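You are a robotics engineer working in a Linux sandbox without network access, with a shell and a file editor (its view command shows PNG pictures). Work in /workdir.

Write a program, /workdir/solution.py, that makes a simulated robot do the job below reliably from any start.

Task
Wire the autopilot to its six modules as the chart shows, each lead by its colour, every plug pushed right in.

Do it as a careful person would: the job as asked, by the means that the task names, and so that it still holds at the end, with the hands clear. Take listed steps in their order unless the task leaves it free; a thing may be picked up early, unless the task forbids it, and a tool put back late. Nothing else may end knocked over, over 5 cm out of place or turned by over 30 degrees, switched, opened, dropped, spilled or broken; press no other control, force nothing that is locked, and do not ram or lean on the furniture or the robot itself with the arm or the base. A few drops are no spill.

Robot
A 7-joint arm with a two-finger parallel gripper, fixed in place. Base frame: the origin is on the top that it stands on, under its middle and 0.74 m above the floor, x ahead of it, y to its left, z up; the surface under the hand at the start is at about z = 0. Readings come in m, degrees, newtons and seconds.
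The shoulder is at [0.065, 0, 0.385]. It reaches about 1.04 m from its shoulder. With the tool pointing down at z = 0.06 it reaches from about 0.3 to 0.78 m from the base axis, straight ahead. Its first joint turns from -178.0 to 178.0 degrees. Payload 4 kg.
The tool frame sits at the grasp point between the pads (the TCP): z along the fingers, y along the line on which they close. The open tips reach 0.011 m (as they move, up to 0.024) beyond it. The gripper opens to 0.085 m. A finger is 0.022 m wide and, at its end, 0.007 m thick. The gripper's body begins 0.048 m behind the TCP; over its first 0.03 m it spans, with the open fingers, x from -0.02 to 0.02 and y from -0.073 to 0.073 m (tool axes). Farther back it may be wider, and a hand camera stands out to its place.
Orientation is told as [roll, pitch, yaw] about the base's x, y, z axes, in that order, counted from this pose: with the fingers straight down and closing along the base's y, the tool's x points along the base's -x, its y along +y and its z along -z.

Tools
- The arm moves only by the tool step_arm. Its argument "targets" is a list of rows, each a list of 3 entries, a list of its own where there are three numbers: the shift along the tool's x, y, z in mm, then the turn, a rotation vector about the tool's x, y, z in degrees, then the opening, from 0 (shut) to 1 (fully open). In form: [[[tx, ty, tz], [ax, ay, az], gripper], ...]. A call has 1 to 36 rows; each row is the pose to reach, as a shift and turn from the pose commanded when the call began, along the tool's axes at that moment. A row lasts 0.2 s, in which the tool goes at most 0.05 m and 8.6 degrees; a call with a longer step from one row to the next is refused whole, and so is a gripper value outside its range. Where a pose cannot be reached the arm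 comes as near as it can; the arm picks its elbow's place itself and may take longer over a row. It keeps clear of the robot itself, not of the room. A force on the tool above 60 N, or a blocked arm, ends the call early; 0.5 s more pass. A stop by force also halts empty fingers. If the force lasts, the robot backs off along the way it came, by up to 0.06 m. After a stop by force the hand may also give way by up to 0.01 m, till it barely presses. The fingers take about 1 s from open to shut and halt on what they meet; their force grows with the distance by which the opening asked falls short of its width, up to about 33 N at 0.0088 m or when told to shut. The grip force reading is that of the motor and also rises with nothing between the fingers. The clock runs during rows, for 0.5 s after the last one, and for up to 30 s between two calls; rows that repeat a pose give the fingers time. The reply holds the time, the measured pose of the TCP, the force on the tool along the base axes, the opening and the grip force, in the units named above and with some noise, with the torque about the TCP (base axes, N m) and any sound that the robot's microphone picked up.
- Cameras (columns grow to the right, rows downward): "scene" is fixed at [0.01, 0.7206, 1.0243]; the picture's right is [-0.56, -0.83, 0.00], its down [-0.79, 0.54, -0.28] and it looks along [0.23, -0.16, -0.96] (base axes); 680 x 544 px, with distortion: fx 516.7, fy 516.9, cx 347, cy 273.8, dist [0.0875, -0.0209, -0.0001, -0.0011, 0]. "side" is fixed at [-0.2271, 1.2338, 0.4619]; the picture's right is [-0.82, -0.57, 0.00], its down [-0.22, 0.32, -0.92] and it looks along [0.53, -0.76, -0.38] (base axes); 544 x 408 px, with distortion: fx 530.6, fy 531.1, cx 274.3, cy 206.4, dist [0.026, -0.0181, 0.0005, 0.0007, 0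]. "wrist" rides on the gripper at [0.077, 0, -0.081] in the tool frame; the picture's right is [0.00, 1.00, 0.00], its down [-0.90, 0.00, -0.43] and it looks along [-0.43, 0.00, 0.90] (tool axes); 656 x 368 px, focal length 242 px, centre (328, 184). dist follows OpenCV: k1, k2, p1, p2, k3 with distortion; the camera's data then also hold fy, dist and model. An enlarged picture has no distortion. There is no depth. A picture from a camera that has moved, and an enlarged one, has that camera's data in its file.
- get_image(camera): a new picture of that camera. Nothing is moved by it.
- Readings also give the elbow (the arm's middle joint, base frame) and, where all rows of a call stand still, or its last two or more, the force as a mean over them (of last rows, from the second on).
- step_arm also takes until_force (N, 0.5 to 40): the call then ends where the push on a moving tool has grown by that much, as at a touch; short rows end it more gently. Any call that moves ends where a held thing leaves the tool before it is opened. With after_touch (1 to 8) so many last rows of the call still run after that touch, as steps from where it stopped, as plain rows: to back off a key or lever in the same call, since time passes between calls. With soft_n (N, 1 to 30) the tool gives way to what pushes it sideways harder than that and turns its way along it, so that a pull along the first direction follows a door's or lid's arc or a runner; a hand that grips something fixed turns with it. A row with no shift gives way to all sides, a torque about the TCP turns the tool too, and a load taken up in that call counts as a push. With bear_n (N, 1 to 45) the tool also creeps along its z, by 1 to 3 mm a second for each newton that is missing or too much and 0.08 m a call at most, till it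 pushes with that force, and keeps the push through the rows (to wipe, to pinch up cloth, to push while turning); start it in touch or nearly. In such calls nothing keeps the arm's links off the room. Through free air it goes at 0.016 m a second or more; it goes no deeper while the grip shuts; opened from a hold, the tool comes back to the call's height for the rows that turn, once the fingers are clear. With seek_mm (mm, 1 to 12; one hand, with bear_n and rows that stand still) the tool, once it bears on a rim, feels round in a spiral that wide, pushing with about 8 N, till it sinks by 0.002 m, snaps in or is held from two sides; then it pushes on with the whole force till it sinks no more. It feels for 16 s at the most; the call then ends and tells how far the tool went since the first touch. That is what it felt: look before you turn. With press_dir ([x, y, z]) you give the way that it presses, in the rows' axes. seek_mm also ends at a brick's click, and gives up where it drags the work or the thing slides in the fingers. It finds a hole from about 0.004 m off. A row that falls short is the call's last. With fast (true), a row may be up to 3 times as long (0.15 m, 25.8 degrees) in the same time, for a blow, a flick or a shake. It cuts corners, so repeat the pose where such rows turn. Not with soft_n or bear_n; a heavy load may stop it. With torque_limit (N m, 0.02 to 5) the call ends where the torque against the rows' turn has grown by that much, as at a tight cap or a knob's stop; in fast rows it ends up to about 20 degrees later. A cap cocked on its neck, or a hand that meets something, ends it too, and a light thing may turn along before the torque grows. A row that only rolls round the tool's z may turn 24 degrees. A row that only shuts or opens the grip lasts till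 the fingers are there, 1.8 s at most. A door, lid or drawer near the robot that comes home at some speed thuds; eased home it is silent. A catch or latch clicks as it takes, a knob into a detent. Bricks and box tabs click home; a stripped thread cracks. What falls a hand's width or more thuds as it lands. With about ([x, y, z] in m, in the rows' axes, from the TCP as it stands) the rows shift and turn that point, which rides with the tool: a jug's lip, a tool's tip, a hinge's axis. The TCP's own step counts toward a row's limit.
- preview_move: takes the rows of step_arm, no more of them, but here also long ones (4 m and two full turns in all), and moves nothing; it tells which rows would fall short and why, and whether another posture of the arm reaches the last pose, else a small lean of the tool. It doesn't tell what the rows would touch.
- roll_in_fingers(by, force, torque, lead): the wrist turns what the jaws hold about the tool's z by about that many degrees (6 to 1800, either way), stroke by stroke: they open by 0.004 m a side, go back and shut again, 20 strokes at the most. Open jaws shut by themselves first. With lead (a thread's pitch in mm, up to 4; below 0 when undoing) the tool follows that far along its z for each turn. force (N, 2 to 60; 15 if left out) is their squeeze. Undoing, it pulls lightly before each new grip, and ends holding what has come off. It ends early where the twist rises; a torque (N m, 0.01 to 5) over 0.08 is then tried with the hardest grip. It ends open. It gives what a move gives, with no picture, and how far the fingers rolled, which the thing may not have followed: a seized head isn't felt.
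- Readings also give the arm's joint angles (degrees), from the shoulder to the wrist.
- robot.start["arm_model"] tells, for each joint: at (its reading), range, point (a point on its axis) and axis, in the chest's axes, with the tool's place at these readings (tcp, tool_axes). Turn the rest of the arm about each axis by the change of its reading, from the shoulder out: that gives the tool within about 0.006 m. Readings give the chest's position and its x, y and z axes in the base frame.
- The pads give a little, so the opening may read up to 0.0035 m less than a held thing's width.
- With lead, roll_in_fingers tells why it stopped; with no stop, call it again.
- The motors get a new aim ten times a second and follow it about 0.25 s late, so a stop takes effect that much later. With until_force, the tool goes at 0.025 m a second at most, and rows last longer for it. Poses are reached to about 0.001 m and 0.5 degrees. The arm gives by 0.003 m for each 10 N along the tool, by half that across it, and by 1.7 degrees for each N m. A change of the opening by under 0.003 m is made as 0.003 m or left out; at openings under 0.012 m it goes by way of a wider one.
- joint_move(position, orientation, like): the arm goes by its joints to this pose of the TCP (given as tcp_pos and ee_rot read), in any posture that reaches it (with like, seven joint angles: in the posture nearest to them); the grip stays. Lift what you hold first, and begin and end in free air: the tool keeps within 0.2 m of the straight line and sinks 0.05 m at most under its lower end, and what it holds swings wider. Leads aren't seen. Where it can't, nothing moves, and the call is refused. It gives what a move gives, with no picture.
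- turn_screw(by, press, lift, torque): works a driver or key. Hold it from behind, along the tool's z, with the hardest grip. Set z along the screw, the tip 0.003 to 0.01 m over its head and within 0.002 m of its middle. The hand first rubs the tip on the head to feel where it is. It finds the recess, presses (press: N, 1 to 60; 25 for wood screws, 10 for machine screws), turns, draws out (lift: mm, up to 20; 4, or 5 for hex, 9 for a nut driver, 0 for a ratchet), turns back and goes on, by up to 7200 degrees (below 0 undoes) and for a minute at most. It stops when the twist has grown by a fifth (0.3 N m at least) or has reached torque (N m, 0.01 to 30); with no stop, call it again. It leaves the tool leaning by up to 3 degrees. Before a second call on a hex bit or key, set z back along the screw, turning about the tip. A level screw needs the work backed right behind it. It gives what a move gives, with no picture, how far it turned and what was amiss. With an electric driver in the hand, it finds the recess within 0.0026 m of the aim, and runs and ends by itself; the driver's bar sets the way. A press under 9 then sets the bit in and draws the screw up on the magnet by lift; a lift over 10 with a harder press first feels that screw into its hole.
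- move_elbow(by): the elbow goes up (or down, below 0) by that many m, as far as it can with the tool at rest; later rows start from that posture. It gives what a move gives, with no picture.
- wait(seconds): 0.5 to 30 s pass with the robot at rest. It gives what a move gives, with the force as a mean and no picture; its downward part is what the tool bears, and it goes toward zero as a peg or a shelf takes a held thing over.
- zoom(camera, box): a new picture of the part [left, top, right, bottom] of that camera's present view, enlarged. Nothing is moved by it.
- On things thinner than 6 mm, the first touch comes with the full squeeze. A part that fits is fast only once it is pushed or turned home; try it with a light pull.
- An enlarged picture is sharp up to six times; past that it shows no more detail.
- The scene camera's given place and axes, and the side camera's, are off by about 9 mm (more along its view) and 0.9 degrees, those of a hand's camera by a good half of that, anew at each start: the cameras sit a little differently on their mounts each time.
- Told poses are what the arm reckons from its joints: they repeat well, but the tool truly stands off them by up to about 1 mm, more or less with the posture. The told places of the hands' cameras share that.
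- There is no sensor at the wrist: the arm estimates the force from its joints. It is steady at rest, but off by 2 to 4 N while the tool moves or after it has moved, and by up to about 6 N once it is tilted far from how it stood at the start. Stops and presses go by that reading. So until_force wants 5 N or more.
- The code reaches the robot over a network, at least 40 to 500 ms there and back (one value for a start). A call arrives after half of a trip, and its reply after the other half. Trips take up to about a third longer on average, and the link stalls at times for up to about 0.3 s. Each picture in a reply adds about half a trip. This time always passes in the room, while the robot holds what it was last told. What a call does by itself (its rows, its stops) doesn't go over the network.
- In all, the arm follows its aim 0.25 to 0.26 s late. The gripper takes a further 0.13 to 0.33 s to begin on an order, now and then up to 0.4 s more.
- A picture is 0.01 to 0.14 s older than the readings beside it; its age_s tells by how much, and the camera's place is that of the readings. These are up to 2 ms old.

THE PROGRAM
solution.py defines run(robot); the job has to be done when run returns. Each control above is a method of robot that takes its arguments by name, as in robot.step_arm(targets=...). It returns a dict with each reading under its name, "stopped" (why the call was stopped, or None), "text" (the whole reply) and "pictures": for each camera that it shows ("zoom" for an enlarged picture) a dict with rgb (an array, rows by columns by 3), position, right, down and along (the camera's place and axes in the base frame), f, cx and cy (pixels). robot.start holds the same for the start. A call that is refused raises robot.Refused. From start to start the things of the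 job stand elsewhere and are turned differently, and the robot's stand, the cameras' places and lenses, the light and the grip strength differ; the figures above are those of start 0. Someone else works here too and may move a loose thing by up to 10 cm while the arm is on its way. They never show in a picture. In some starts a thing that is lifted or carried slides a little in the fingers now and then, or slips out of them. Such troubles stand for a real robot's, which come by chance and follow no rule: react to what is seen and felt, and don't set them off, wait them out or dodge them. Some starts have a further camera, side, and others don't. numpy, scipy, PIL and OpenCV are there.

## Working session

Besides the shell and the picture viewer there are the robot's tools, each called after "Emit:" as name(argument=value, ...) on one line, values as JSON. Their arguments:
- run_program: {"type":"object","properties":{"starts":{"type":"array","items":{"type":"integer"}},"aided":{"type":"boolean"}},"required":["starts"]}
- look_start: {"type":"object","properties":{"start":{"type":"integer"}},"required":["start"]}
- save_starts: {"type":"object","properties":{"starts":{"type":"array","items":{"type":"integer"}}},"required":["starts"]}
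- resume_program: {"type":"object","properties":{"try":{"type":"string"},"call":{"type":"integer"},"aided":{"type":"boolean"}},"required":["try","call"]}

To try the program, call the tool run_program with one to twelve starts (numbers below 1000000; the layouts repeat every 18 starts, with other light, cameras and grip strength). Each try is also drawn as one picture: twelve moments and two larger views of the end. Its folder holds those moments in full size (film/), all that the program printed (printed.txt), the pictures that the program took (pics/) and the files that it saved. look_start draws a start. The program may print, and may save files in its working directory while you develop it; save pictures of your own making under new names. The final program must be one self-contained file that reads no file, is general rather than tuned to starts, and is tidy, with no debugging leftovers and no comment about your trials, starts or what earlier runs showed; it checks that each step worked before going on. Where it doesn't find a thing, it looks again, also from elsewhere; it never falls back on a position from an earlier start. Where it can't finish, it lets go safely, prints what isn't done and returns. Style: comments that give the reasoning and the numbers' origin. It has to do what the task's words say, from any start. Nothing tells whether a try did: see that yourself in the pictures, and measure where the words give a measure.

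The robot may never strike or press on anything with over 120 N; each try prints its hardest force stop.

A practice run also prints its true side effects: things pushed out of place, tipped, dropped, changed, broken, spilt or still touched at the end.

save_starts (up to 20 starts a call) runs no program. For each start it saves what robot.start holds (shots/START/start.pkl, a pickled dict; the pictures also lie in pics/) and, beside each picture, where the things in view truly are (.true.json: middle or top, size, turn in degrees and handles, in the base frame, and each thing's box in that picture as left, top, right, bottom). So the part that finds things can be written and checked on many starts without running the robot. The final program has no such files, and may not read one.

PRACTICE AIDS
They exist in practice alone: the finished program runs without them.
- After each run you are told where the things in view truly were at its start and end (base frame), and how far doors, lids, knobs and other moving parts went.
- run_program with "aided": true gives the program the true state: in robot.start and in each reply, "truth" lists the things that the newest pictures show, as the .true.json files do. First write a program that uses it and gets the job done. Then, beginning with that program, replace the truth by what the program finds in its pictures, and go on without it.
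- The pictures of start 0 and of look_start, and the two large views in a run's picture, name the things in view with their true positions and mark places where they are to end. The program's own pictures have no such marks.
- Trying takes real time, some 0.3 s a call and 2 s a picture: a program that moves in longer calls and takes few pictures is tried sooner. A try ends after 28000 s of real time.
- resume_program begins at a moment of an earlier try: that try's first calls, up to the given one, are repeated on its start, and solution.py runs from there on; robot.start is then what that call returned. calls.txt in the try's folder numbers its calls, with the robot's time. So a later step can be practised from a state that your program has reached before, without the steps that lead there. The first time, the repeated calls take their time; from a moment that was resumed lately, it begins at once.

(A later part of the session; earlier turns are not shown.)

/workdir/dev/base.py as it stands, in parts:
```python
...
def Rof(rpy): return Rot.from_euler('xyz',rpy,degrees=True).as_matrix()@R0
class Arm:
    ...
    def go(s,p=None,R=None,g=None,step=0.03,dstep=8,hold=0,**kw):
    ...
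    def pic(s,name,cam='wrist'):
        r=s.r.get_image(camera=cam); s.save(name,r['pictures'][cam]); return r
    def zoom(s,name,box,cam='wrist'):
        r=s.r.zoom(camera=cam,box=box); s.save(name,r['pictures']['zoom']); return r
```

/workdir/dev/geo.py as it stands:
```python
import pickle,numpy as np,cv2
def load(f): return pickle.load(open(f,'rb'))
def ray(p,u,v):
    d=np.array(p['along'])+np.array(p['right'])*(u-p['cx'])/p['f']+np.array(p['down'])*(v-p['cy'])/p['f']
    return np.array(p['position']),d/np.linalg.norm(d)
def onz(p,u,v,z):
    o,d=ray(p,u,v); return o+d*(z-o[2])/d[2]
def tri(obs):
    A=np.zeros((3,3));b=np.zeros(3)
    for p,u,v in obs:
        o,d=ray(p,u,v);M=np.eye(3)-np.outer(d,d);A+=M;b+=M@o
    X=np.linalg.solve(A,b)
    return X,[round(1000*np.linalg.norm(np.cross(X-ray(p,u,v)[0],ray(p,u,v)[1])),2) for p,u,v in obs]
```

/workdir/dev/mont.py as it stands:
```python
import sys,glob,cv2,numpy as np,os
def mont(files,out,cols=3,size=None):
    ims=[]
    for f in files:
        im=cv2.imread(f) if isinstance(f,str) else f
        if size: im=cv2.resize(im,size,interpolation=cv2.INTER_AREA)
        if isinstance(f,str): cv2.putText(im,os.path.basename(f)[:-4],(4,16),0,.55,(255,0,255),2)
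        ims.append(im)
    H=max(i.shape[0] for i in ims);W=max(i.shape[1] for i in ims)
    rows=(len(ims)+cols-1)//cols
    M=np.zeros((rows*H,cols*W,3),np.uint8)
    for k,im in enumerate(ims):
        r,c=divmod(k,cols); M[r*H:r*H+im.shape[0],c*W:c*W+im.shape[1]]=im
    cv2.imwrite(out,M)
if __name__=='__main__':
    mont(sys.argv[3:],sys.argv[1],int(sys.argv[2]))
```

```bash
cd /workdir; cat > dev/e2.py <<'EOF'
def run(robot):
    a=Arm(robot)
    a.go([0.3,0.2,0.35],Rof([0,0,0]))
    k=0
    def shot(p,rpy,box=None):
        nonlocal k
        a.go(p,Rof(rpy),hold=2)
        if box: a.zoom('v%02d'%k,box)
        else: a.pic('v%02d'%k)
        k+=1
    B3=[219,160,437,283]; B2=[164,110,492,294]
    shot([0.3,0.4,0.2],[0,0,0],[164,40,492,224])
    shot([0.33,0.4,0.07],[0,0,0],[164,170,492,354])
    shot([0.36,0.445,0.045],[0,0,0],[219,210,437,333])
    shot([0.36,0.355,0.045],[0,0,0],[219,210,437,333])
    shot([0.34,0.4,0.05],[0,-25,0],B2)
    shot([0.38,0.4,0.12],[0,0,0],B2)
    shot([0.35,0.37,0.08],[0,-10,-45],B2)
    shot([0.29,0.33,0.08],[0,-10,-90],B2)
    shot([0.32,0.315,0.05],[0,0,-90],[219,210,437,333])
    shot([0.26,0.315,0.05],[0,0,-90],[219,210,437,333])
    shot([0.29,0.28,0.12],[0,0,-90],B2)
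    shot([0.28,0.32,0.08],[0,-10,-135],B2)
    a.go([0.3,0.4,0.12],Rof([0,0,-45]))
    shot([0.34,0.45,0.08],[0,-10,45],B2)
    shot([0.29,0.47,0.08],[0,-10,90],B2)
    shot([0.32,0.485,0.06],[0,0,90],[219,190,437,313])
    shot([0.26,0.485,0.06],[0,0,90],[219,190,437,313])
    shot([0.29,0.52,0.14],[0,0,90],B2)
    a.go([0.3,0.5,0.16],Rof([0,0,0]))
    shot([0.42,0.615,0.12],[0,0,0],[219,130,437,253])
    shot([0.41,0.615,0.04],[0,0,0],[273,205,383,267])
    a.go([0.38,0.615,0.1])
    a.go([0.2,0.615,0.1])
    shot([0.18,0.63,0.04],[0,0,-90],[219,180,437,303])
    shot([0.18,0.62,0.04],[0,0,-170],[273,205,383,267])
    a.go([0.2,0.55,0.25],Rof([0,0,-90]))
    a.go([0.3,0.4,0.3],Rof([0,0,0]))
    shot([0.42,0.4,0.3],[0,-25,0])
    shot([0.33,0.4,0.32],[0,-15,0])
EOF
cat dev/base.py dev/e2.py > solution.py
```

```text
(no output)
```

Emit:
run_program(starts=[4])

```text
start 4: the program ran to its end; ended at 70 s after 53 calls; force stops 0; side effects: none; picture: runs/003_start4/film.png
truly, at the start (base frame, m): red signal lead middle [0.3, 0.72, 0.011]; red plug middle [0.419, 0.72, 0.014], turned 90.0 degrees; red plug middle [0.18, 0.72, 0.014], turned 90.0 degrees; yellow signal lead middle [0.3, 0.185, 0.011]; yellow plug middle [0.419, 0.185, 0.014], turned 90.0 degrees; yellow plug middle [0.18, 0.185, 0.014], turned 90.0 degrees; blue signal lead middle [0.3, 0.615, 0.011]; blue plug middle [0.419, 0.615, 0.014], turned 90.0 degrees; blue plug middle [0.18, 0.615, 0.014], turned 90.0 degrees; green signal lead middle [0.3, 0.08, 0.011]; green plug middle [0.419, 0.08, 0.014], turned 90.0 degrees; green plug middle [0.18, 0.08, 0.014], turned 90.0 degrees; white signal lead middle [0.3, 0.133, 0.011]; white plug middle [0.419, 0.133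, 0.014], turned 90.0 degrees; white plug middle [0.18, 0.133, 0.014], turned 90.0 degrees; purple signal lead middle [0.3, 0.667, 0.011]
truly, at the end (base frame, m): red signal lead middle [0.3, 0.72, 0.011]; red plug middle [0.419, 0.72, 0.014], turned 90.0 degrees; red plug middle [0.18, 0.72, 0.014], turned 90.0 degrees; yellow signal lead middle [0.3, 0.185, 0.011]; yellow plug middle [0.419, 0.185, 0.014], turned 90.0 degrees; yellow plug middle [0.18, 0.185, 0.014], turned 90.0 degrees; blue signal lead middle [0.3, 0.615, 0.011]; blue plug middle [0.419, 0.615, 0.014], turned 90.0 degrees; blue plug middle [0.18, 0.615, 0.014], turned 90.0 degrees; green signal lead middle [0.3, 0.08, 0.011]; green plug middle [0.419, 0.08, 0.014], turned 90.0 degrees; green plug middle [0.18, 0.08, 0.014], turned 90.0 degrees; white signal lead middle [0.3, 0.133, 0.011]; white plug middle [0.419, 0.133, 0.014], turned 90.0 degrees; white plug middle [0.18, 0.133, 0.014], turned 90.0 degrees; purple signal lead middle [0.3, 0.667, 0.011]
23.3, 101.8, 28.2, 37.4, 51.6] None []
go [0.34 0.45 0.08] -> [0.3401, 0.4495, 0.0799] [0.2, -9.9, 44.9] F [0.2, 1.0, -1.8] w 0.0852 0.0 q [37.6, 56.3, -35.2, 99.4, 61.5, 35.1, 115.0] None []
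go [0.29 0.47 0.08] -> [0.2902, 0.4703, 0.0794] [0.0, -9.9, 90.0] F [0.9, -1.1, -0.6] w 0.0852 0.0 q [32.7, 61.8, -47.9, 99.4, 65.8, 39.5, 156.5] None []
go [0.32  0.485 0.06 ] -> [0.3196, 0.485, 0.0601] [0.0, 0.1, 90.0] F [0.5, 0.1, -2.4] w 0.0852 0.2 q [37.0, 68.6, -48.7, 82.8, 57.8, 55.7, 168.5] None []
go [0.26  0.485 0.06 ] -> [0.2602, 0.4849, 0.0604] [0.0, 0.0, 90.0] F [1.7, -1.0, -0.8] w 0.0852 0.1 q [41.7, 66.5, -47.7, 88.9, 58.8, 52.5, 159.5] None []
go [0.29 0.52 0.14] -> [0.29, 0.5195, 0.1399] [0.0, 0.0, 90.0] F [-1.5, 1.3, 0.3] w 0.0852 0.1 q [41.1, 63.1, -52.7, 77.5, 51.8, 64.6, 169.6] None []
go [0.3  0.5  0.16] -> [0.3003, 0.5004, 0.1602] [-0.1, -0.2, -0.2] F [2.2, -0.1, -1.5] w 0.0852 0.1 q [46.1, 53.2, -34.6, 80.4, 33.2, 56.7, 91.5] None []
go [0.42  0.615 0.12 ] -> [0.4201, 0.6147, 0.1193] [-0.2, -0.2, 0.0] F [-0.1, -1.6, 0.7] w 0.0852 0.0 q [53.6, 77.4, -33.1, 26.7, 33.0, 80.2, 111.9] None []
go [0.41  0.615 0.04 ] -> [0.4101, 0.6144, 0.0396] [-0.2, -0.1, 0.0] F [0.5, -0.2, -0.6] w 0.0852 0.0 q [53.7, 82.4, -31.7, 30.4, 33.5, 71.9, 109.9] None []
go [0.38  0.615 0.1  ] -> [0.3802, 0.6149, 0.0998] [-0.2, -0.2, 0.0] F [-0.7, 0.4, -0.7] w 0.0852 0.1 q [54.1, 74.7, -32.0, 38.1, 32.6, 72.8, 105.7] None []
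go [0.2   0.615 0.1  ] -> [0.1993, 0.6152, 0.1004] [-0.1, -0.3, 0.0] F [0.4, 0.7, -1.0] w 0.0852 0.0 q [64.0, 66.0, -32.2, 61.4, 34.2, 61.2, 83.5] None []
go [0.18 0.63 0.04] -> [0.1801, 0.6303, 0.0396] [-0.2, 0.0, -90.1] F [0.4, -0.9, -3.0] w 0.0852 0.1 q [74.0, 69.4, -12.2, 58.3, 14.0, 53.7, 3.2] None []
go [0.18 0.62 0.04] -> [0.1796, 0.6197, 0.0398] [0.1, 0.1, -170.1] F [1.6, -1.6, -2.4] w 0.0852 0.0 q [81.5, 67.1, 5.7, 62.2, -6.6, 51.0, -65.3] None []
go [0.2  0.55 0.25] -> [0.2002, 0.5502, 0.2501] [0.1, 0.1, -89.9] F [1.3, -0.7, -1.7] w 0.0852 0.1 q [67.4, 43.6, -15.6, 72.8, 11.9, 65.0, 6.1] None []
go [0.3 0.4 0.3] -> [0.2996, 0.3997, 0.3005] [-0.1, -0.2, -0.1] F [-1.8, 1.2, -0.2] w 0.0852 0.0 q [32.5, 33.3, -42.3, 90.7, 24.3, 65.4, 99.6] None []
go [0.42 0.4  0.3 ] -> [0.4198, 0.4003, 0.3007] [0.3, -24.8, -0.3] F [0.0, 0.5, -1.2] w 0.0852 0.1 q [40.2, 31.8, -30.0, 94.5, 47.4, 55.8, 87.6] None []
go [0.33 0.4  0.32] -> [0.33, 0.3996, 0.3199] [-0.1, -14.9, 0.0] F [1.4, -1.9, -1.6] w 0.0852 0.1 q [39.7, 28.3, -36.8, 94.4, 35.2, 62.4, 90.8] None []
```

```bash
cd /workdir; cd runs/003_start4/pics; python3 /workdir/dev/mont.py /workdir/tmp/a.png 3 $(ls *.png | grep -v ^000 | head -12);  python3 /workdir/dev/mont.py /workdir/tmp/b.png 3 $(ls *.png | grep -v ^000 | tail -n +13)
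```

```text
(no output)
```

View /workdir/tmp/a.png

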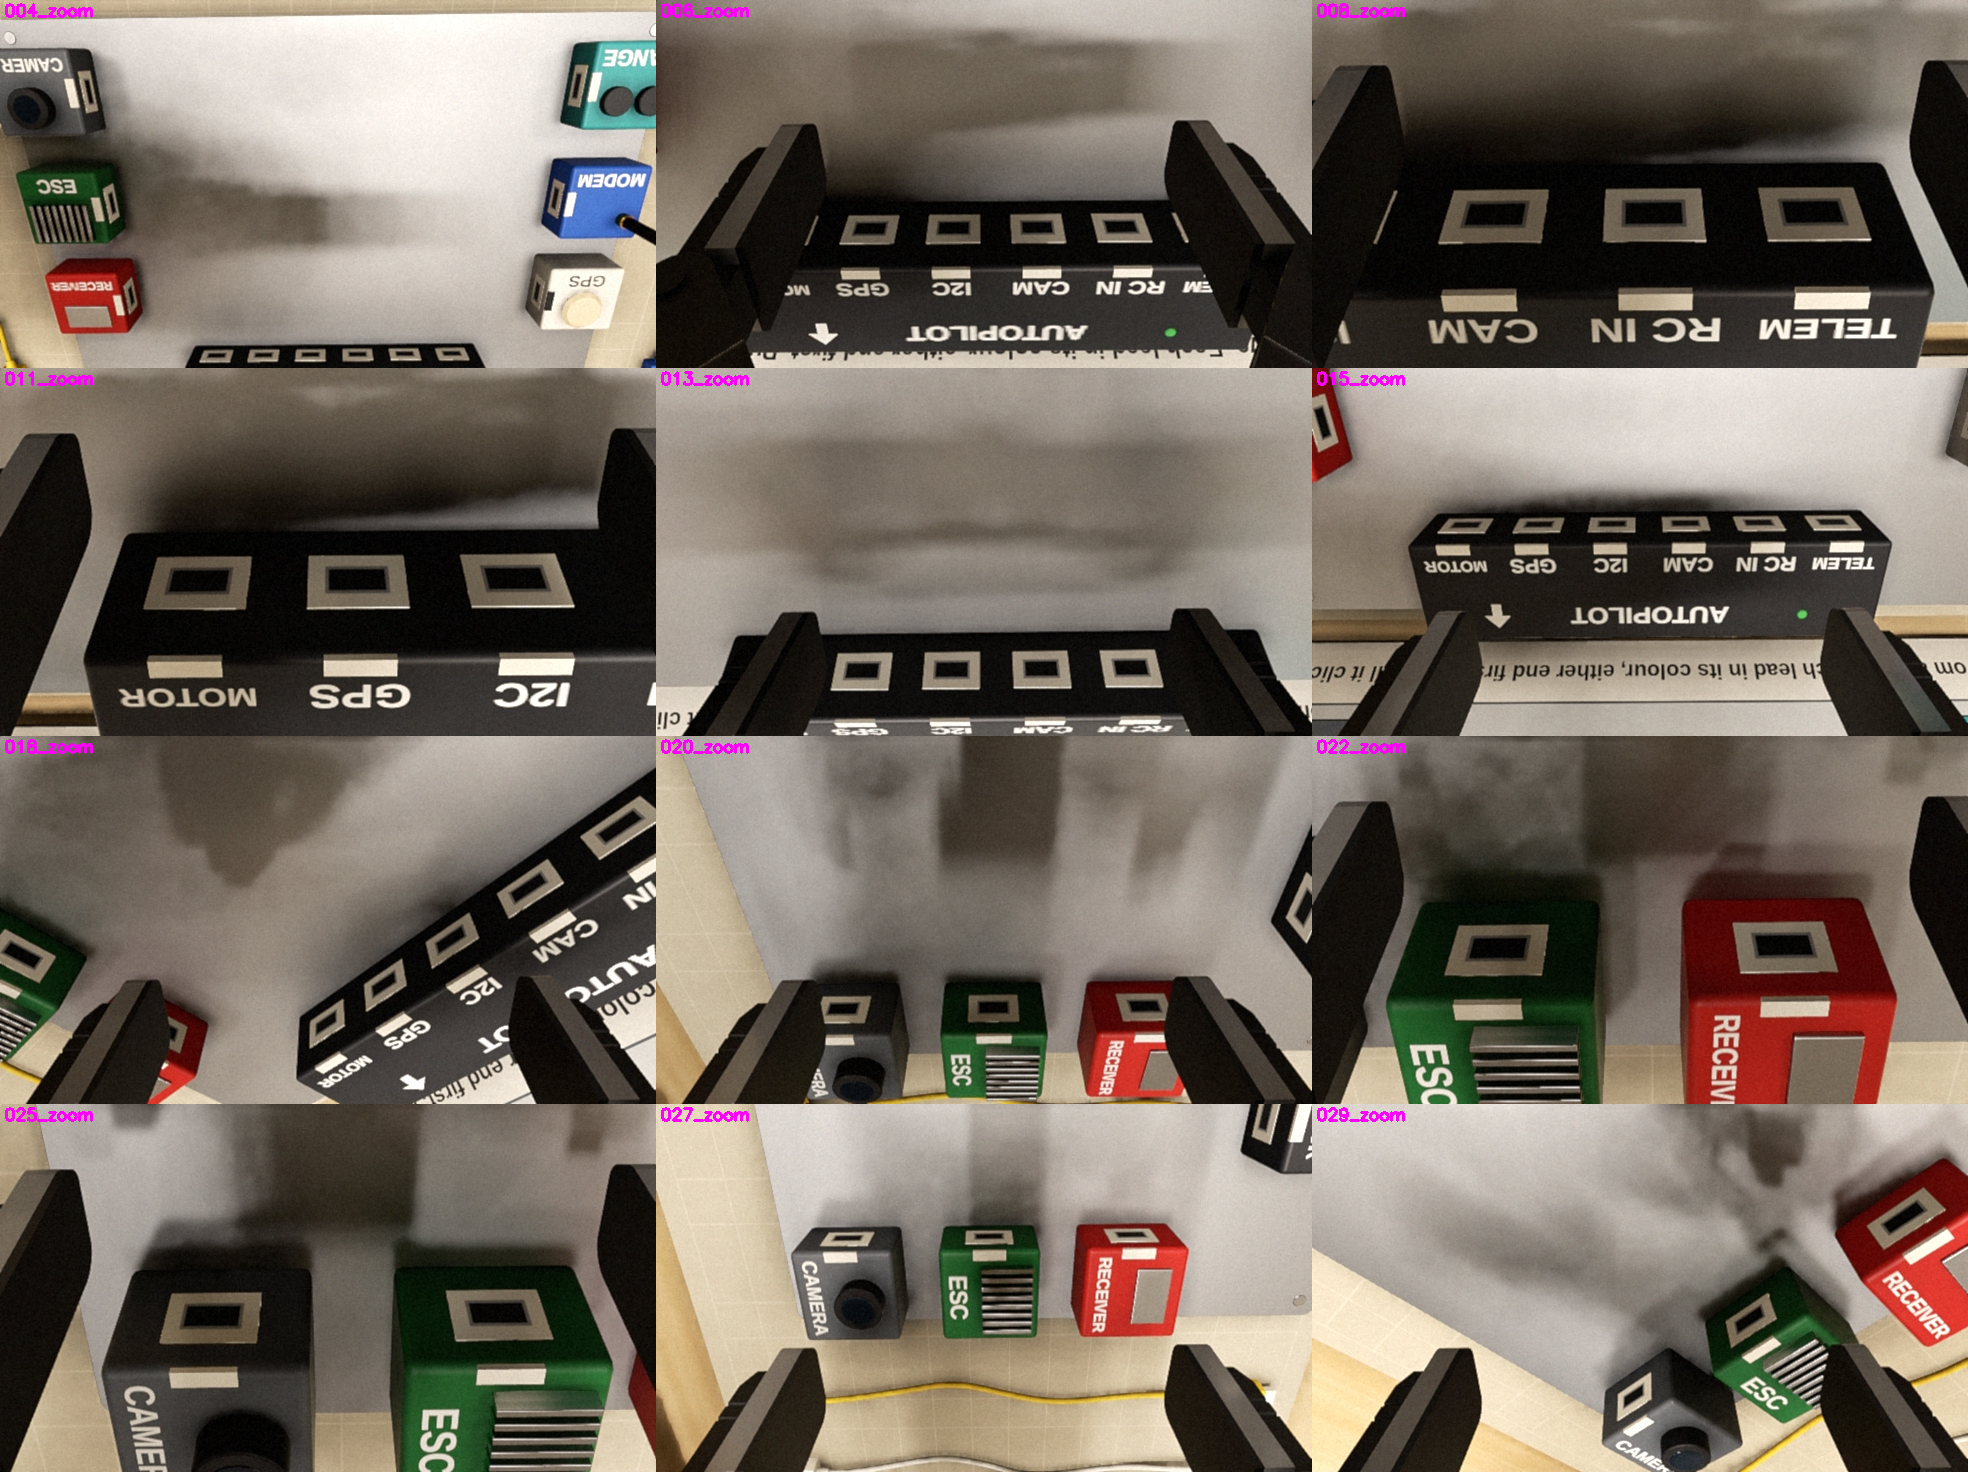

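View /workdir/tmp/b.png

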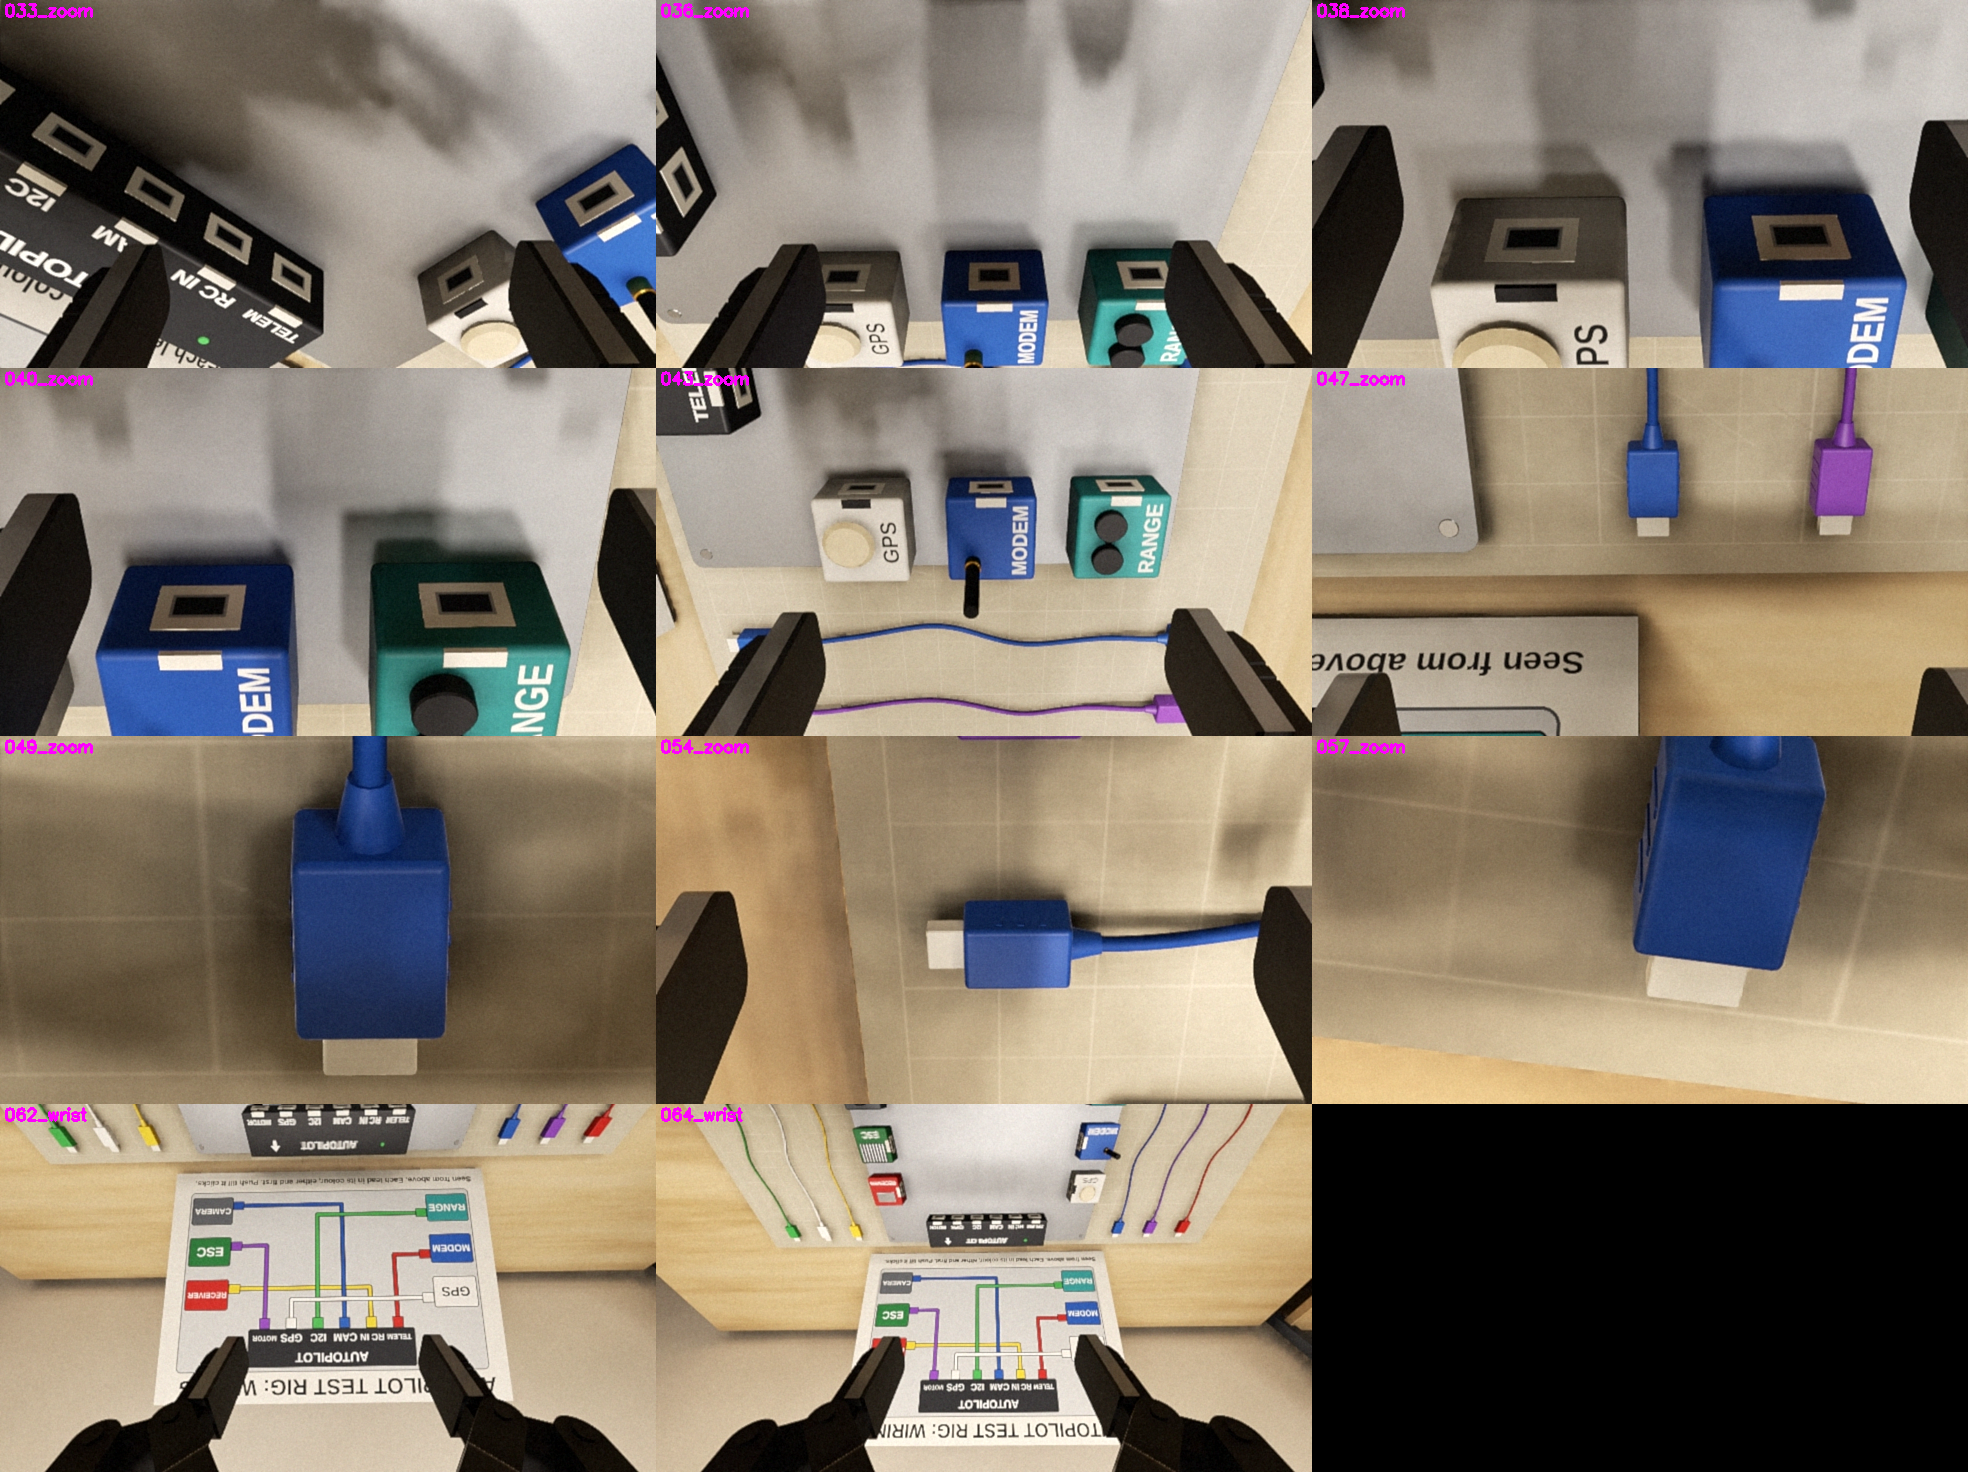

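```bash
cd /workdir; cat > tmp/ba1.py <<'EOF'
import sys; sys.path.insert(0,'dev')
from geo import *
from scipy.optimize import least_squares
from scipy.spatial.transform import Rotation as Rot
np.set_printoptions(precision=2,suppress=True,linewidth=200)
V=[load(f'runs/003_start4/v{k:02d}.pkl') for k in range(23)]
def off(k):
    k%=12; return np.array([656*(k%3),368*(k//3)])
O={0:dict(A5=(216,356),A4=(263,356),A3=(310,355),A2=(357,355),A1=(405,354),A0=(452,354),CAM=(89,91),ESC=(113,201),REC=(130,296),RAN=(578,85),MOD=(555,198),GPS=(538,295)),
1:dict(A4=(868,229),A3=(953,228),A2=(1038,227),A1=(1123,226),tA4=(860,274),tA3=(951,273),tA2=(1042,272),tA1=(1132,271)),
2:dict(A2=(1494,215),A1=(1654,214),A0=(1814,213),tA2=(1479,301),tA1=(1655,300),tA0=(1831,298)),
3:dict(A5=(198,582),A4=(358,581),A3=(517,579),tA5=(185,667),tA4=(360,666),tA3=(536,664)),
4:dict(A4=(863,671),A3=(952,670),A2=(1041,669),A1=(1130,668)),
5:dict(A5=(1465,525),A4=(1538,525),A3=(1612,524),A2=(1685,524),A1=(1759,523),A0=(1832,523),tA5=(1452,550),tA0=(1846,547)),
6:dict(A5=(327,1023),A4=(385,984),A3=(452,939),A2=(530,887),A1=(622,826),ESC=(22,951),tA5=(331,1064),tA4=(394,1024)),
7:dict(CAM=(845,1009),ESC=(993,1007),REC=(1141,1006),tESC=(993,1041)),
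8:dict(ESC=(1497,949),REC=(1785,946),tESC=(1487,1010),tREC=(1795,1007)),
9:dict(CAM=(210,1317),ESC=(502,1314),tCAM=(203,1378),tESC=(511,1375)),
10:dict(CAM=(847,1238),ESC=(990,1237),REC=(1132,1235),tCAM=(840,1257),tESC=(989,1255),tREC=(1139,1254)),
11:dict(CAM=(1634,1394),ESC=(1748,1317),REC=(1897,1214),tCAM=(1641,1426)),
12:dict(A3=(70,141),A2=(154,193),A1=(228,238),A0=(291,277),GPS=(460,277),MOD=(600,198),tMOD=(618,229)),
13:dict(GPS=(845,277),MOD=(994,275),RAN=(1143,274),tMOD=(994,308)),
14:dict(GPS=(1533,239),MOD=(1799,236),tGPS=(1526,293),tMOD=(1811,290)),
15:dict(MOD=(199,606),RAN=(465,603),tMOD=(190,660),tRAN=(475,657)),
16:dict(GPS=(861,488),MOD=(990,486),RAN=(1119,485),tGPS=(855,503),tMOD=(990,502),tRAN=(1125,501))}
names=sorted({n for o in O.values() for n in o})
def cam(k,c):
    p=dict(V[k]['pic']); R=np.c_[p['right'],p['down'],p['along']]
    pos=p['position']+R@c[:3]/1000; R=R@Rot.from_rotvec(np.radians(c[3:6])).as_matrix()
    p.update(position=pos,right=R[:,0],down=R[:,1],along=R[:,2],f=p['f']*(1+c[6]/100)); return p
def proj(p,X):
    d=X-p['position']; z=d@p['along']; return np.array([p['cx']+p['f']*(d@p['right'])/z,p['cy']+p['f']*(d@p['down'])/z]),z
X0=[]
for n in names:
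    ob=[(V[k]['pic'],*(np.array(o[n])-off(k))) for k,o in O.items() if n in o]
    X0.append(tri(ob)[0] if len(ob)>1 else onz(*ob[0],0.04))
def res(x):
    c=x[:7];X=x[7:].reshape(-1,3)/1000;r=[]
    for k,o in O.items():
        p=cam(k,c)
        for n,uv in o.items():
            q,z=proj(p,X[names.index(n)]); r+=list((q-(np.array(uv)-off(k)))*z/p['f']*1000)
    return np.array(r)
s=least_squares(res,np.r_[np.zeros(7),np.ravel(X0)*1000])
print(s.x[:7],np.std(s.fun))
for n,X in zip(names,s.x[7:].reshape(-1,3)): print(n,X-[300,400,0])
i=0
for k,o in O.items():
    print(k,s.fun[i:i+2*len(o)].reshape(-1,2).mean(0),s.fun[i:i+2*len(o)].reshape(-1,2).std(0)); i+=2*len(o)
c=s.x[:7]
def T(*obs):
    X,e=tri([(cam(k,c),*(np.array(uv)-off(k))) for k,uv in obs]); return X*1000-[300,400,0],e
def Z(k,uv,z): return onz(cam(k,c),*(np.array(uv)-off(k)),z/1000)*1000-[300,400,0]
print('plug far top corners',T((17,(1628,451)),(18,(293,866))),T((17,(1678,516)),(18,(445,1037))),T((17,(1629,517)),(18,(297,1038))))
print('near plug',T((19,(964,986)),(20,(1782,969))),[Z(19,uv,19) for uv in [(964,924),(1070,924),(964,987),(1070,987)]],[Z(19,uv,16.5) for uv in [(928,932),(928,968)]],Z(19,(1102,943),14))
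print('screw',T((16,(706,553)),(17,(1449,528))),T((16,(706,553)),(13,(674,314))))
print('antenna tip',Z(16,(971,612),76),Z(16,(972,566),46))
print('chart',[T((21,a),(22,b)) for a,b in [((177,1174),(871,1254)),((481,1169),(1103,1251))]],Z(21,(154,1403),200))
print('ap', [Z(5,uv,44) for uv in [(1409,547),(1891,543),(1423,615),(1880,607),(1650,639)]])
print('mod', [Z(16,uv,40) for uv in [(946,500),(1036,498),(948,579),(1033,578)]])
pickle.dump(c,open('tmp/c4.pkl','wb'))
EOF
python3 tmp/ba1.py
```

```text
[-2.27  0.67 -1.72  0.42 -0.13  0.57  0.04] 0.3383898895976376
A0 [87.29 73.23 30.92]
A1 [87.2  44.36 30.77]
A2 [87.44 15.11 30.66]
A3 [ 87.19 -13.77  30.78]
A4 [ 87.45 -43.02  30.61]
A5 [ 87.31 -72.02  30.67]
CAM [ -64.7  -117.16   30.73]
ESC [  -9.96 -116.65   30.93]
GPS [ 45.28 118.74  30.83]
MOD [ -9.93 118.31  31.16]
RAN [-64.87 119.17  29.96]
REC [  44.51 -116.48   31.44]
tA0 [89.49 72.85 46.7 ]
tA1 [88.71 43.78 47.11]
tA2 [88.33 15.12 47.43]
tA3 [ 89.53 -13.84  46.4 ]
tA4 [ 89.41 -42.93  46.63]
tA5 [ 89.38 -71.94  46.88]
tCAM [ -65.15 -120.4    41.95]
tESC [ -10.19 -119.33   43.19]
tGPS [ 45.14 120.26  43.15]
tMOD [ -9.59 120.57  43.09]
tRAN [-64.67 121.02  42.41]
tREC [  45.01 -119.66   42.73]
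0 [ 0.01 -0.02] [0.25 0.57]
1 [-0.04  0.18] [0.35 0.15]
2 [ 0.17 -0.13] [0.2 0.1]
3 [-0.15  0.06] [0.15 0.11]
4 [0.01 0.12] [0.25 0.03]
5 [ 0.08 -0.04] [0.1  0.06]
6 [-0.17  0.09] [0.13 0.32]
7 [ 0.07 -0.4 ] [0.62 0.17]
8 [-0.15 -0.13] [0.26 0.3 ]
9 [ 0.21 -0.17] [0.43 0.29]
10 [-0.15 -0.06] [0.35 0.35]
11 [0.31 0.39] [0.71 0.35]
12 [-0.07 -0.09] [0.36 0.37]
13 [-0.06 -0.02] [0.56 0.18]
14 [0.05 0.12] [0.28 0.11]
15 [-0.14 -0.08] [0.13 0.11]
16 [0.14 0.08] [0.15 0.1 ]
plug far top corners (array([105.72, 208.7 ,  19.9 ]), [np.float64(0.18), np.float64(0.18)]) (array([124.71, 222.22,  20.04]), [np.float64(0.13), np.float64(0.13)]) (array([125.01, 208.64,  19.71]), [np.float64(0.17), np.float64(0.17)])
near plug (array([-126.52,  208.51,   18.22]), [np.float64(0.1), np.float64(0.1)]) [array([-126.11,  223.89,   19.  ]), array([-107.09,  223.69,   19.  ]), array([-126.44,  209.11,   19.  ]), array([-106.5,  208.9,   19. ])] [array([-132.91,  220.11,   16.5 ]), array([-133.28,  211.53,   16.5 ])] [-100.11  215.07   14.  ]
screw (array([129.37, 157.57,  16.5 ]), [np.float64(0.0), np.float64(0.0)]) (array([127.97, 156.69,  18.18]), [np.float64(0.26), np.float64(0.26)])
antenna tip [ -1.86 150.64  76.  ] [ -1.63 148.82  46.  ]
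chart [(array([ 167.26, -209.34,    4.66]), [np.float64(0.57), np.float64(0.57)]), (array([169.33, 214.45,  -0.89]), [np.float64(0.51), np.float64(0.51)])] [ 548.98 -367.8   200.  ]
ap [array([ 89.73, -89.17,  44.  ]), array([89.47, 90.77, 44.  ]), array([120.75, -90.07,  44.  ]), array([118.35,  92.51,  44.  ]), array([133.56,   0.99,  44.  ])]
mod [array([  8.62, 120.74,  40.  ]), array([-28.46, 120.27,  40.  ]), array([  9.41, 159.  ,  40.  ]), array([-28.46, 158.92,  40.  ])]
```

```bash
cd /workdir; cat > tmp/rect.py <<'EOF'
exec(open('tmp/ba1.py').read().split("def T(")[0].replace('print(','(lambda *a:0)('))
sys.path.insert(0,'dev'); from mont import mont
ims=[]
for k,n in [(2,'A1'),(3,'A4'),(4,'A3'),(6,'A3'),(8,'REC'),(9,'CAM'),(14,'GPS'),(15,'RAN')]:
    X=s.x[7:].reshape(-1,3)[names.index(n)]/1000
    u=np.array([0,1,0]) if n[0]=='A' else np.array([1,0,0])
    g=np.arange(-200,200)*0.075e-3
    P=X+g[None,:,None]*u+g[:,None,None]*np.array([0,0,-1])
    p=cam(k,c); d=P-p['position']; z=d@p['along']
    im=cv2.remap(p['rgb'],(p['cx']+p['f']*(d@p['right'])/z).astype('f'),(p['cy']+p['f']*(d@p['down'])/z).astype('f'),cv2.INTER_LINEAR)
    G=im.astype(float).mean(2)
    for prof in (G[185:215].mean(0),G[:,170:230].mean(1)):
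        dd=np.gradient(cv2.GaussianBlur(prof,(1,0),1,sigmaY=1.5).ravel()); from scipy.signal import find_peaks
        pk=find_peaks(abs(dd),height=1.2)[0]; print(n,[(round(g[i]*1000,2),round(dd[i])) for i in pk])
    ims.append((255*(im[:,:,::-1]/255)**.6).astype('u1'))
mont(ims,'tmp/a.png',4)
EOF
python3 tmp/rect.py | sed 's/np.float64//g'
```

```text
A1 [((-9.6), 16), ((-6.38), -6), ((-5.7), -9), ((4.65), 9), ((5.32), 7), ((8.55), -18)]
A1 [((-6.3), 18), ((-5.78), -4), ((-3.08), -5), ((-2.4), -7), ((2.47), 7), ((3.15), 5), ((5.92), -13), ((12.37), 4)]
A4 [((-9.0), 18), ((-5.78), -7), ((-5.03), -9), ((5.32), 9), ((6.07), 7), ((9.22), -17)]
A4 [((-14.85), -2), ((-6.15), 26), ((-5.62), -16), ((-2.7), -6), ((-1.95), -7), ((2.85), 7), ((3.6), 5), ((6.3), -13), ((12.75), 5)]
A3 [((-9.38), 14), ((-6.0), -6), ((-5.4), -8), ((4.95), 9), ((5.62), 6), ((9.0), -13)]
A3 [((-14.7), -12), ((-6.15), 22), ((-5.48), -9), ((-2.62), -6), ((-1.95), -8), ((2.92), 8), ((3.6), 6), ((6.45), -11), ((13.42), 9)]
A3 [((-9.75), 10), ((-5.78), -7), ((4.5), 7), ((5.18), 5), ((8.78), -11)]
A3 [((-14.77), -4), ((-6.3), 9), ((-2.02), -5), ((3.0), 5), ((6.38), -7), ((12.52), 2)]
REC [((-8.85), 14), ((-5.62), -7), ((-4.88), -9), ((5.32), 9), ((6.07), 6), ((9.07), -12)]
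REC [((-12.68), -20), ((-12.08), 1), ((-11.48), -7), ((-6.52), 15), ((-6.0), -7), ((-3.15), -5), ((-2.4), -7), ((2.4), 8), ((3.08), 6), ((5.78), -9), ((11.7), -1)]
CAM [((-9.38), 14), ((-6.22), -7), ((-5.55), -8), ((4.72), 8), ((5.4), 6), ((8.62), -13)]
CAM [((-12.68), -14), ((-11.48), -11), ((-6.45), 9), ((-3.15), -5), ((-2.4), -6), ((2.4), 6), ((3.15), 5), ((5.85), -11)]
GPS [((-9.15), 5), ((-5.92), -6), ((-5.25), -7), ((5.1), 7), ((5.78), 4), ((8.85), -5)]
GPS [((-12.37), -5), ((-11.48), 12), ((-10.72), -3), ((-6.15), 5), ((-5.62), -3), ((-2.77), -4), ((-1.95), -5), ((2.77), 5), ((3.52), 5), ((6.15), -3), ((12.08), -2), ((12.75), 3)]
RAN [((-9.07), 10), ((-5.92), -5), ((-5.18), -7), ((5.18), 8), ((5.92), 6), ((9.22), -12)]
RAN [((-12.97), -20), ((-11.85), -9), ((-6.68), 8), ((-3.3), -4), ((-2.55), -6), ((2.32), 6), ((3.0), 5), ((5.7), -9)]
```

View /workdir/tmp/a.png

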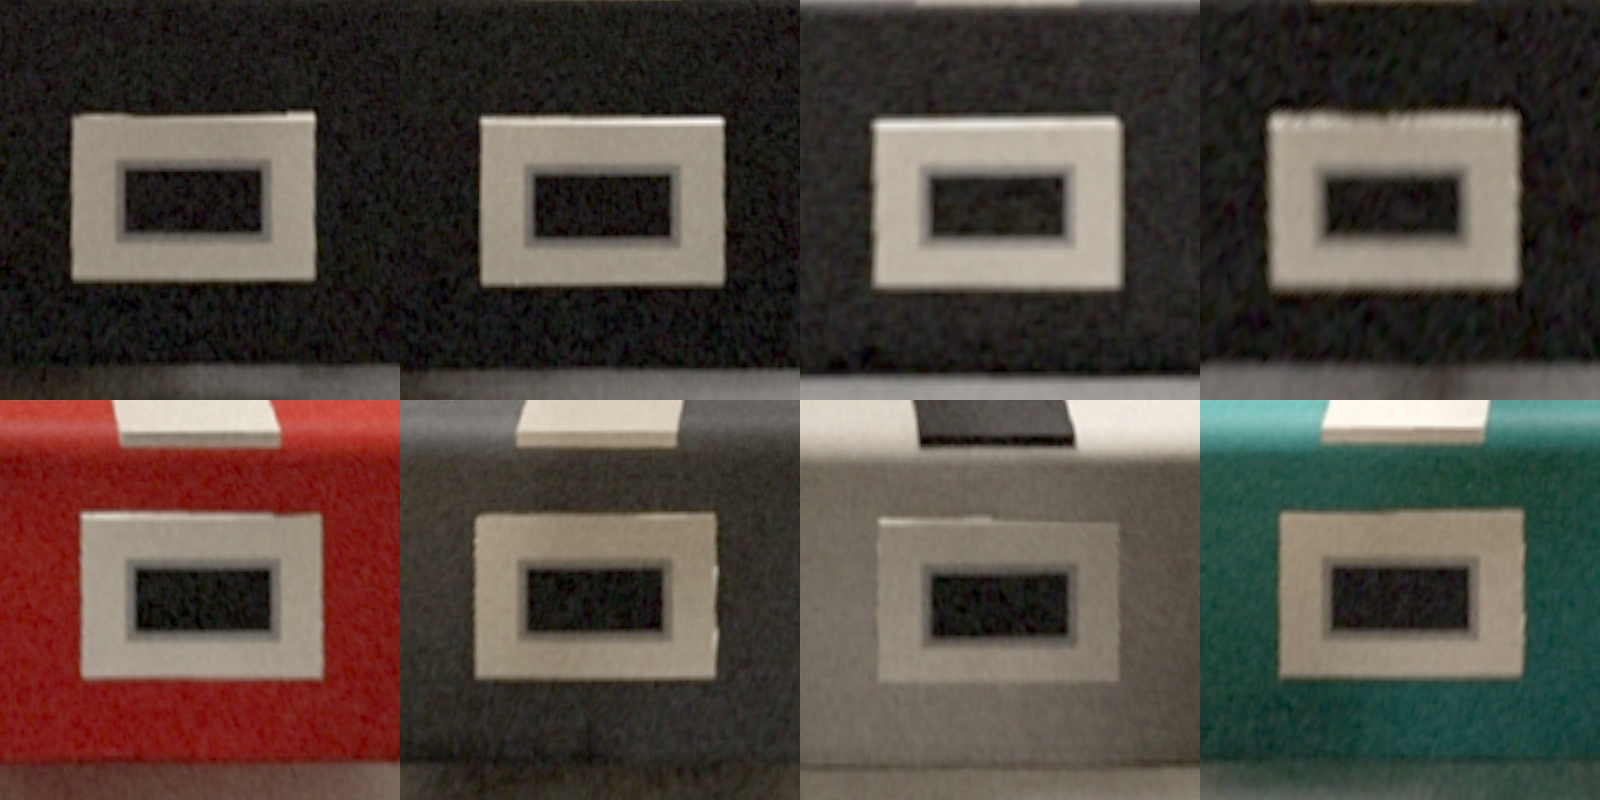

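```bash
cd /workdir; cat > tmp/ba2.py <<'EOF'
exec(open('tmp/ba1.py').read().split("def T(")[0].replace('print(','(lambda *a:0)('))
Xs={n:X/1000 for n,X in zip(names,s.x[7:].reshape(-1,3)) if n[0]!='t'}
PX=0.15e-3
def tmpl():
    gx=(np.arange(-56,57)*PX)[None,:];gy=(np.arange(-36,37)*PX)[:,None]
    def box(w,h): return np.clip((w/2-abs(gx))/PX+.5,0,1)*np.clip((h/2-abs(gy))/PX+.5,0,1)
    return cv2.GaussianBlur((1-.45*box(.0117,.0062)-.55*box(.0103,.0048)).astype('f'),(0,0),1.2)
Tm=tmpl()
def find(p,X,u,r=0.003):
    n=int(r/PX)
    gx=np.arange(-56-n,57+n)*PX;gy=np.arange(-36-n,37+n)*PX
    P=X+gx[None,:,None]*u+gy[:,None,None]*np.array([0,0,-1])
    d=P-p['position']; z=d@p['along']
    im=cv2.remap(p['rgb'].astype('f').mean(2),(p['cx']+p['f']*(d@p['right'])/z).astype('f'),(p['cy']+p['f']*(d@p['down'])/z).astype('f'),cv2.INTER_LINEAR)
    m=cv2.matchTemplate(im,Tm,cv2.TM_CCOEFF_NORMED); j,i=np.unravel_index(m.argmax(),m.shape)
    if not(0<i<2*n and 0<j<2*n): return None,0
    di=.5*(m[j,i-1]-m[j,i+1])/(m[j,i-1]-2*m[j,i]+m[j,i+1]);dj=.5*(m[j-1,i]-m[j+1,i])/(m[j-1,i]-2*m[j,i]+m[j+1,i])
    return proj(p,X+(i+di-n)*PX*u+(j+dj-n)*PX*np.array([0,0,-1]))[0],m.max()
c=s.x[:7]
O2={}
for k in range(17):
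    O2[k]={}
    for n,X in Xs.items():
        uv,sc=find(cam(k,c),X,np.array([0,1,0]) if n[0]=='A' else np.array([1,0,0]))
        if sc>0.8: O2[k][n]=uv+off(k); print(k,n,round(sc,2),uv+off(k)-O[k].get(n,(0,0)),end='; ')
    print()
O=O2; names=list(Xs)
def res2(x,full=False):
    c=x[:7];X=x[7:43].reshape(-1,3)/1000;D=x[43:].reshape(-1,3);r=[];rr=[]
    for k,o in O.items():
        p=cam(k,c)
        for n,uv in o.items():
            q,z=proj(p,X[names.index(n)]-D[k]/1000); r+=list((q-(np.array(uv)-off(k)))*z/p['f']*1000)
    return np.r_[np.array(r)/0.05,D.ravel()/0.3]
s=least_squares(res2,np.r_[c,np.ravel(list(Xs.values()))*1000,np.zeros(17*3)])
print(s.x[:7],np.std(s.fun[:-51])*.05)
for n,X in zip(names,s.x[7:43].reshape(-1,3)): print(n,X-[300,400,0])
i=0
for k,o in O.items():
    print(k,s.x[43:].reshape(-1,3)[k],s.fun[i:i+2*len(o)].reshape(-1,2).std(0)*.05, V[k]['rot']); i+=2*len(o)
EOF
python3 tmp/ba2.py | sed 's/np.float64//g'
```

```text
0 A0 0.97 [-0.65 -1.11]; 0 A1 0.96 [-0.75 -0.76]; 0 A2 0.97 [ 0.09 -1.28]; 0 A3 0.96 [ 0.06 -0.88]; 0 A4 0.96 [ 0.13 -1.48]; 0 A5 0.96 [ 0.17 -1.  ]; 0 CAM 0.97 [-0.46  0.39]; 0 ESC 0.96 [-1.33  1.78]; 0 GPS 0.95 [-1.6  -3.56]; 0 MOD 0.97 [-0.37 -0.13]; 0 RAN 0.97 [-1.68  0.59]; 0 REC 0.95 [ 0.84 -0.62]; 
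1 A1 1.0 [-2.73  0.18]; 1 A2 0.98 [-1.56 -0.16]; 1 A3 0.99 [ 0.37 -0.6 ]; 1 A4 0.99 [ 1.89 -0.93]; 
2 A0 0.99 [-2.24 -1.71]; 2 A1 0.99 [-0.79 -1.46]; 2 A2 1.0 [ 1.21 -1.31]; 
3 A3 0.98 [-2.9 -1.2]; 3 A4 1.0 [-1.36 -2.08]; 3 A5 0.99 [ 0.78 -1.75]; 
4 A1 1.0 [ 0.54 -0.9 ]; 4 A2 1.0 [-0.25 -0.92]; 4 A3 1.0 [-0.83 -0.9 ]; 4 A4 1.0 [-1.16 -0.91]; 
5 A0 0.98 [-0.38 -1.53]; 5 A1 0.97 [-0.81 -0.89]; 5 A2 0.98 [-0.12 -1.34]; 5 A3 0.98 [-0.29 -0.7 ]; 5 A4 0.97 [ 0.61 -1.12]; 5 A5 0.98 [ 0.66 -0.52]; 5 REC 0.83 [1322.7   422.69]; 
6 A1 0.98 [-3.72  0.37]; 6 A2 0.99 [-2.82  0.44]; 6 A3 0.99 [-2.26  0.27]; 6 A4 0.99 [-1.81 -0.22]; 6 A5 0.99 [-1.55 -0.58]; 6 ESC 0.81 [1.36 4.14]; 
7 CAM 0.9 [-1.19 -0.86]; 7 ESC 0.98 [-0.02  0.03]; 7 REC 0.93 [ 2.1  -0.52]; 
8 ESC 0.99 [ 1.3  -1.49]; 8 REC 0.99 [-1.69 -1.35]; 
9 CAM 0.99 [ 2.05 -1.5 ]; 9 ESC 0.99 [-4.6  -1.67]; 
10 CAM 0.97 [ 0.38 -0.35]; 10 ESC 0.97 [-1.32 -1.16]; 10 REC 0.97 [-1.73 -0.88]; 
11 CAM 0.99 [-0.91  1.53]; 11 ESC 0.99 [0.53 2.07]; 11 REC 0.99 [5.81 3.07]; 
12 A0 0.99 [ 1.46 -0.78]; 12 A1 0.99 [ 1.2  -0.66]; 12 A2 0.99 [ 2.22 -0.57]; 12 A3 0.99 [ 1.5  -0.63]; 12 GPS 0.99 [-1.45  1.32]; 12 MOD 0.98 [-3.67 -0.62]; 
13 A0 1.0 [683.18 181.41]; 13 GPS 0.9 [-1.57 -1.01]; 13 MOD 0.99 [-0.4  -0.18]; 13 RAN 0.9 [ 0.92 -0.87]; 
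14 GPS 0.98 [-0.36 -1.14]; 14 MOD 0.98 [ 0.66 -0.99]; 
15 MOD 0.98 [-0.57 -0.62]; 15 RAN 0.99 [ 0.13 -0.51]; 
16 GPS 0.96 [ 0.61 -0.89]; 16 MOD 0.96 [ 0.09 -0.29]; 16 RAN 0.96 [-0.06 -1.03]; 
[-1.66 -0.32 -1.56  0.15 -0.31  0.74 -0.4 ] 0.028507233243196723
A0 [86.9  73.01 31.02]
A1 [86.84 43.96 30.95]
A2 [86.86 14.89 30.86]
A3 [ 86.79 -14.15  30.83]
A4 [ 86.69 -43.22  30.85]
A5 [ 86.59 -72.27  30.92]
CAM [ -65.01 -117.09   30.5 ]
ESC [ -10.   -117.12   30.69]
GPS [ 45.12 118.    31.22]
MOD [ -9.81 118.15  31.17]
RAN [-64.68 118.22  31.05]
REC [  45.07 -117.31   30.69]
0 [-0.08  0.25 -0.21] [0.02 0.04] [0.0, -0.1, 0.1]
1 [ 0.01 -0.09 -0.07] [0.03 0.01] [0.0, -0.1, 0.1]
2 [-0.04  0.09  0.05] [0.01 0.03] [0.0, -0.1, 0.1]
3 [-0.14 -0.36  0.19] [0.03 0.01] [0.1, -0.1, 0.1]
4 [ 0.49 -0.14  0.17] [0.02 0.02] [0.1, -25.1, -0.1]
5 [-0.07 -0.17  0.17] [0.02 0.03] [0.0, 0.1, 0.2]
6 [-0.26 -0.03  0.21] [0.03 0.03] [0.1, -10.1, -45.1]
7 [0.02 0.8  0.34] [0.04 0.03] [-0.1, -10.1, -90.0]
8 [ 0.03 -0.09 -0.1 ] [0.01 0.03] [0.1, -0.1, -90.0]
9 [ 0.2   0.04 -0.14] [0.01 0.04] [0.1, -0.1, -90.0]
10 [ 0.01 -0.34 -0.04] [0.01 0.02] [0.1, -0.2, -90.0]
11 [ 0.16 -0.13 -0.29] [0.02 0.01] [0.1, -10.2, -134.9]
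12 [ 0.03 -0.24  0.08] [0.03 0.02] [0.2, -9.9, 44.9]
13 [-0.19 -0.21  0.39] [0.08 0.03] [0.0, -9.9, 90.0]
14 [-0.1   0.06  0.06] [0.   0.02] [0.0, 0.1, 90.0]
15 [-0.    0.29 -0.4 ] [0.04 0.02] [0.0, 0.0, 90.0]
16 [-0.05  0.26 -0.42] [0.03 0.02] [0.0, 0.0, 90.0]
```

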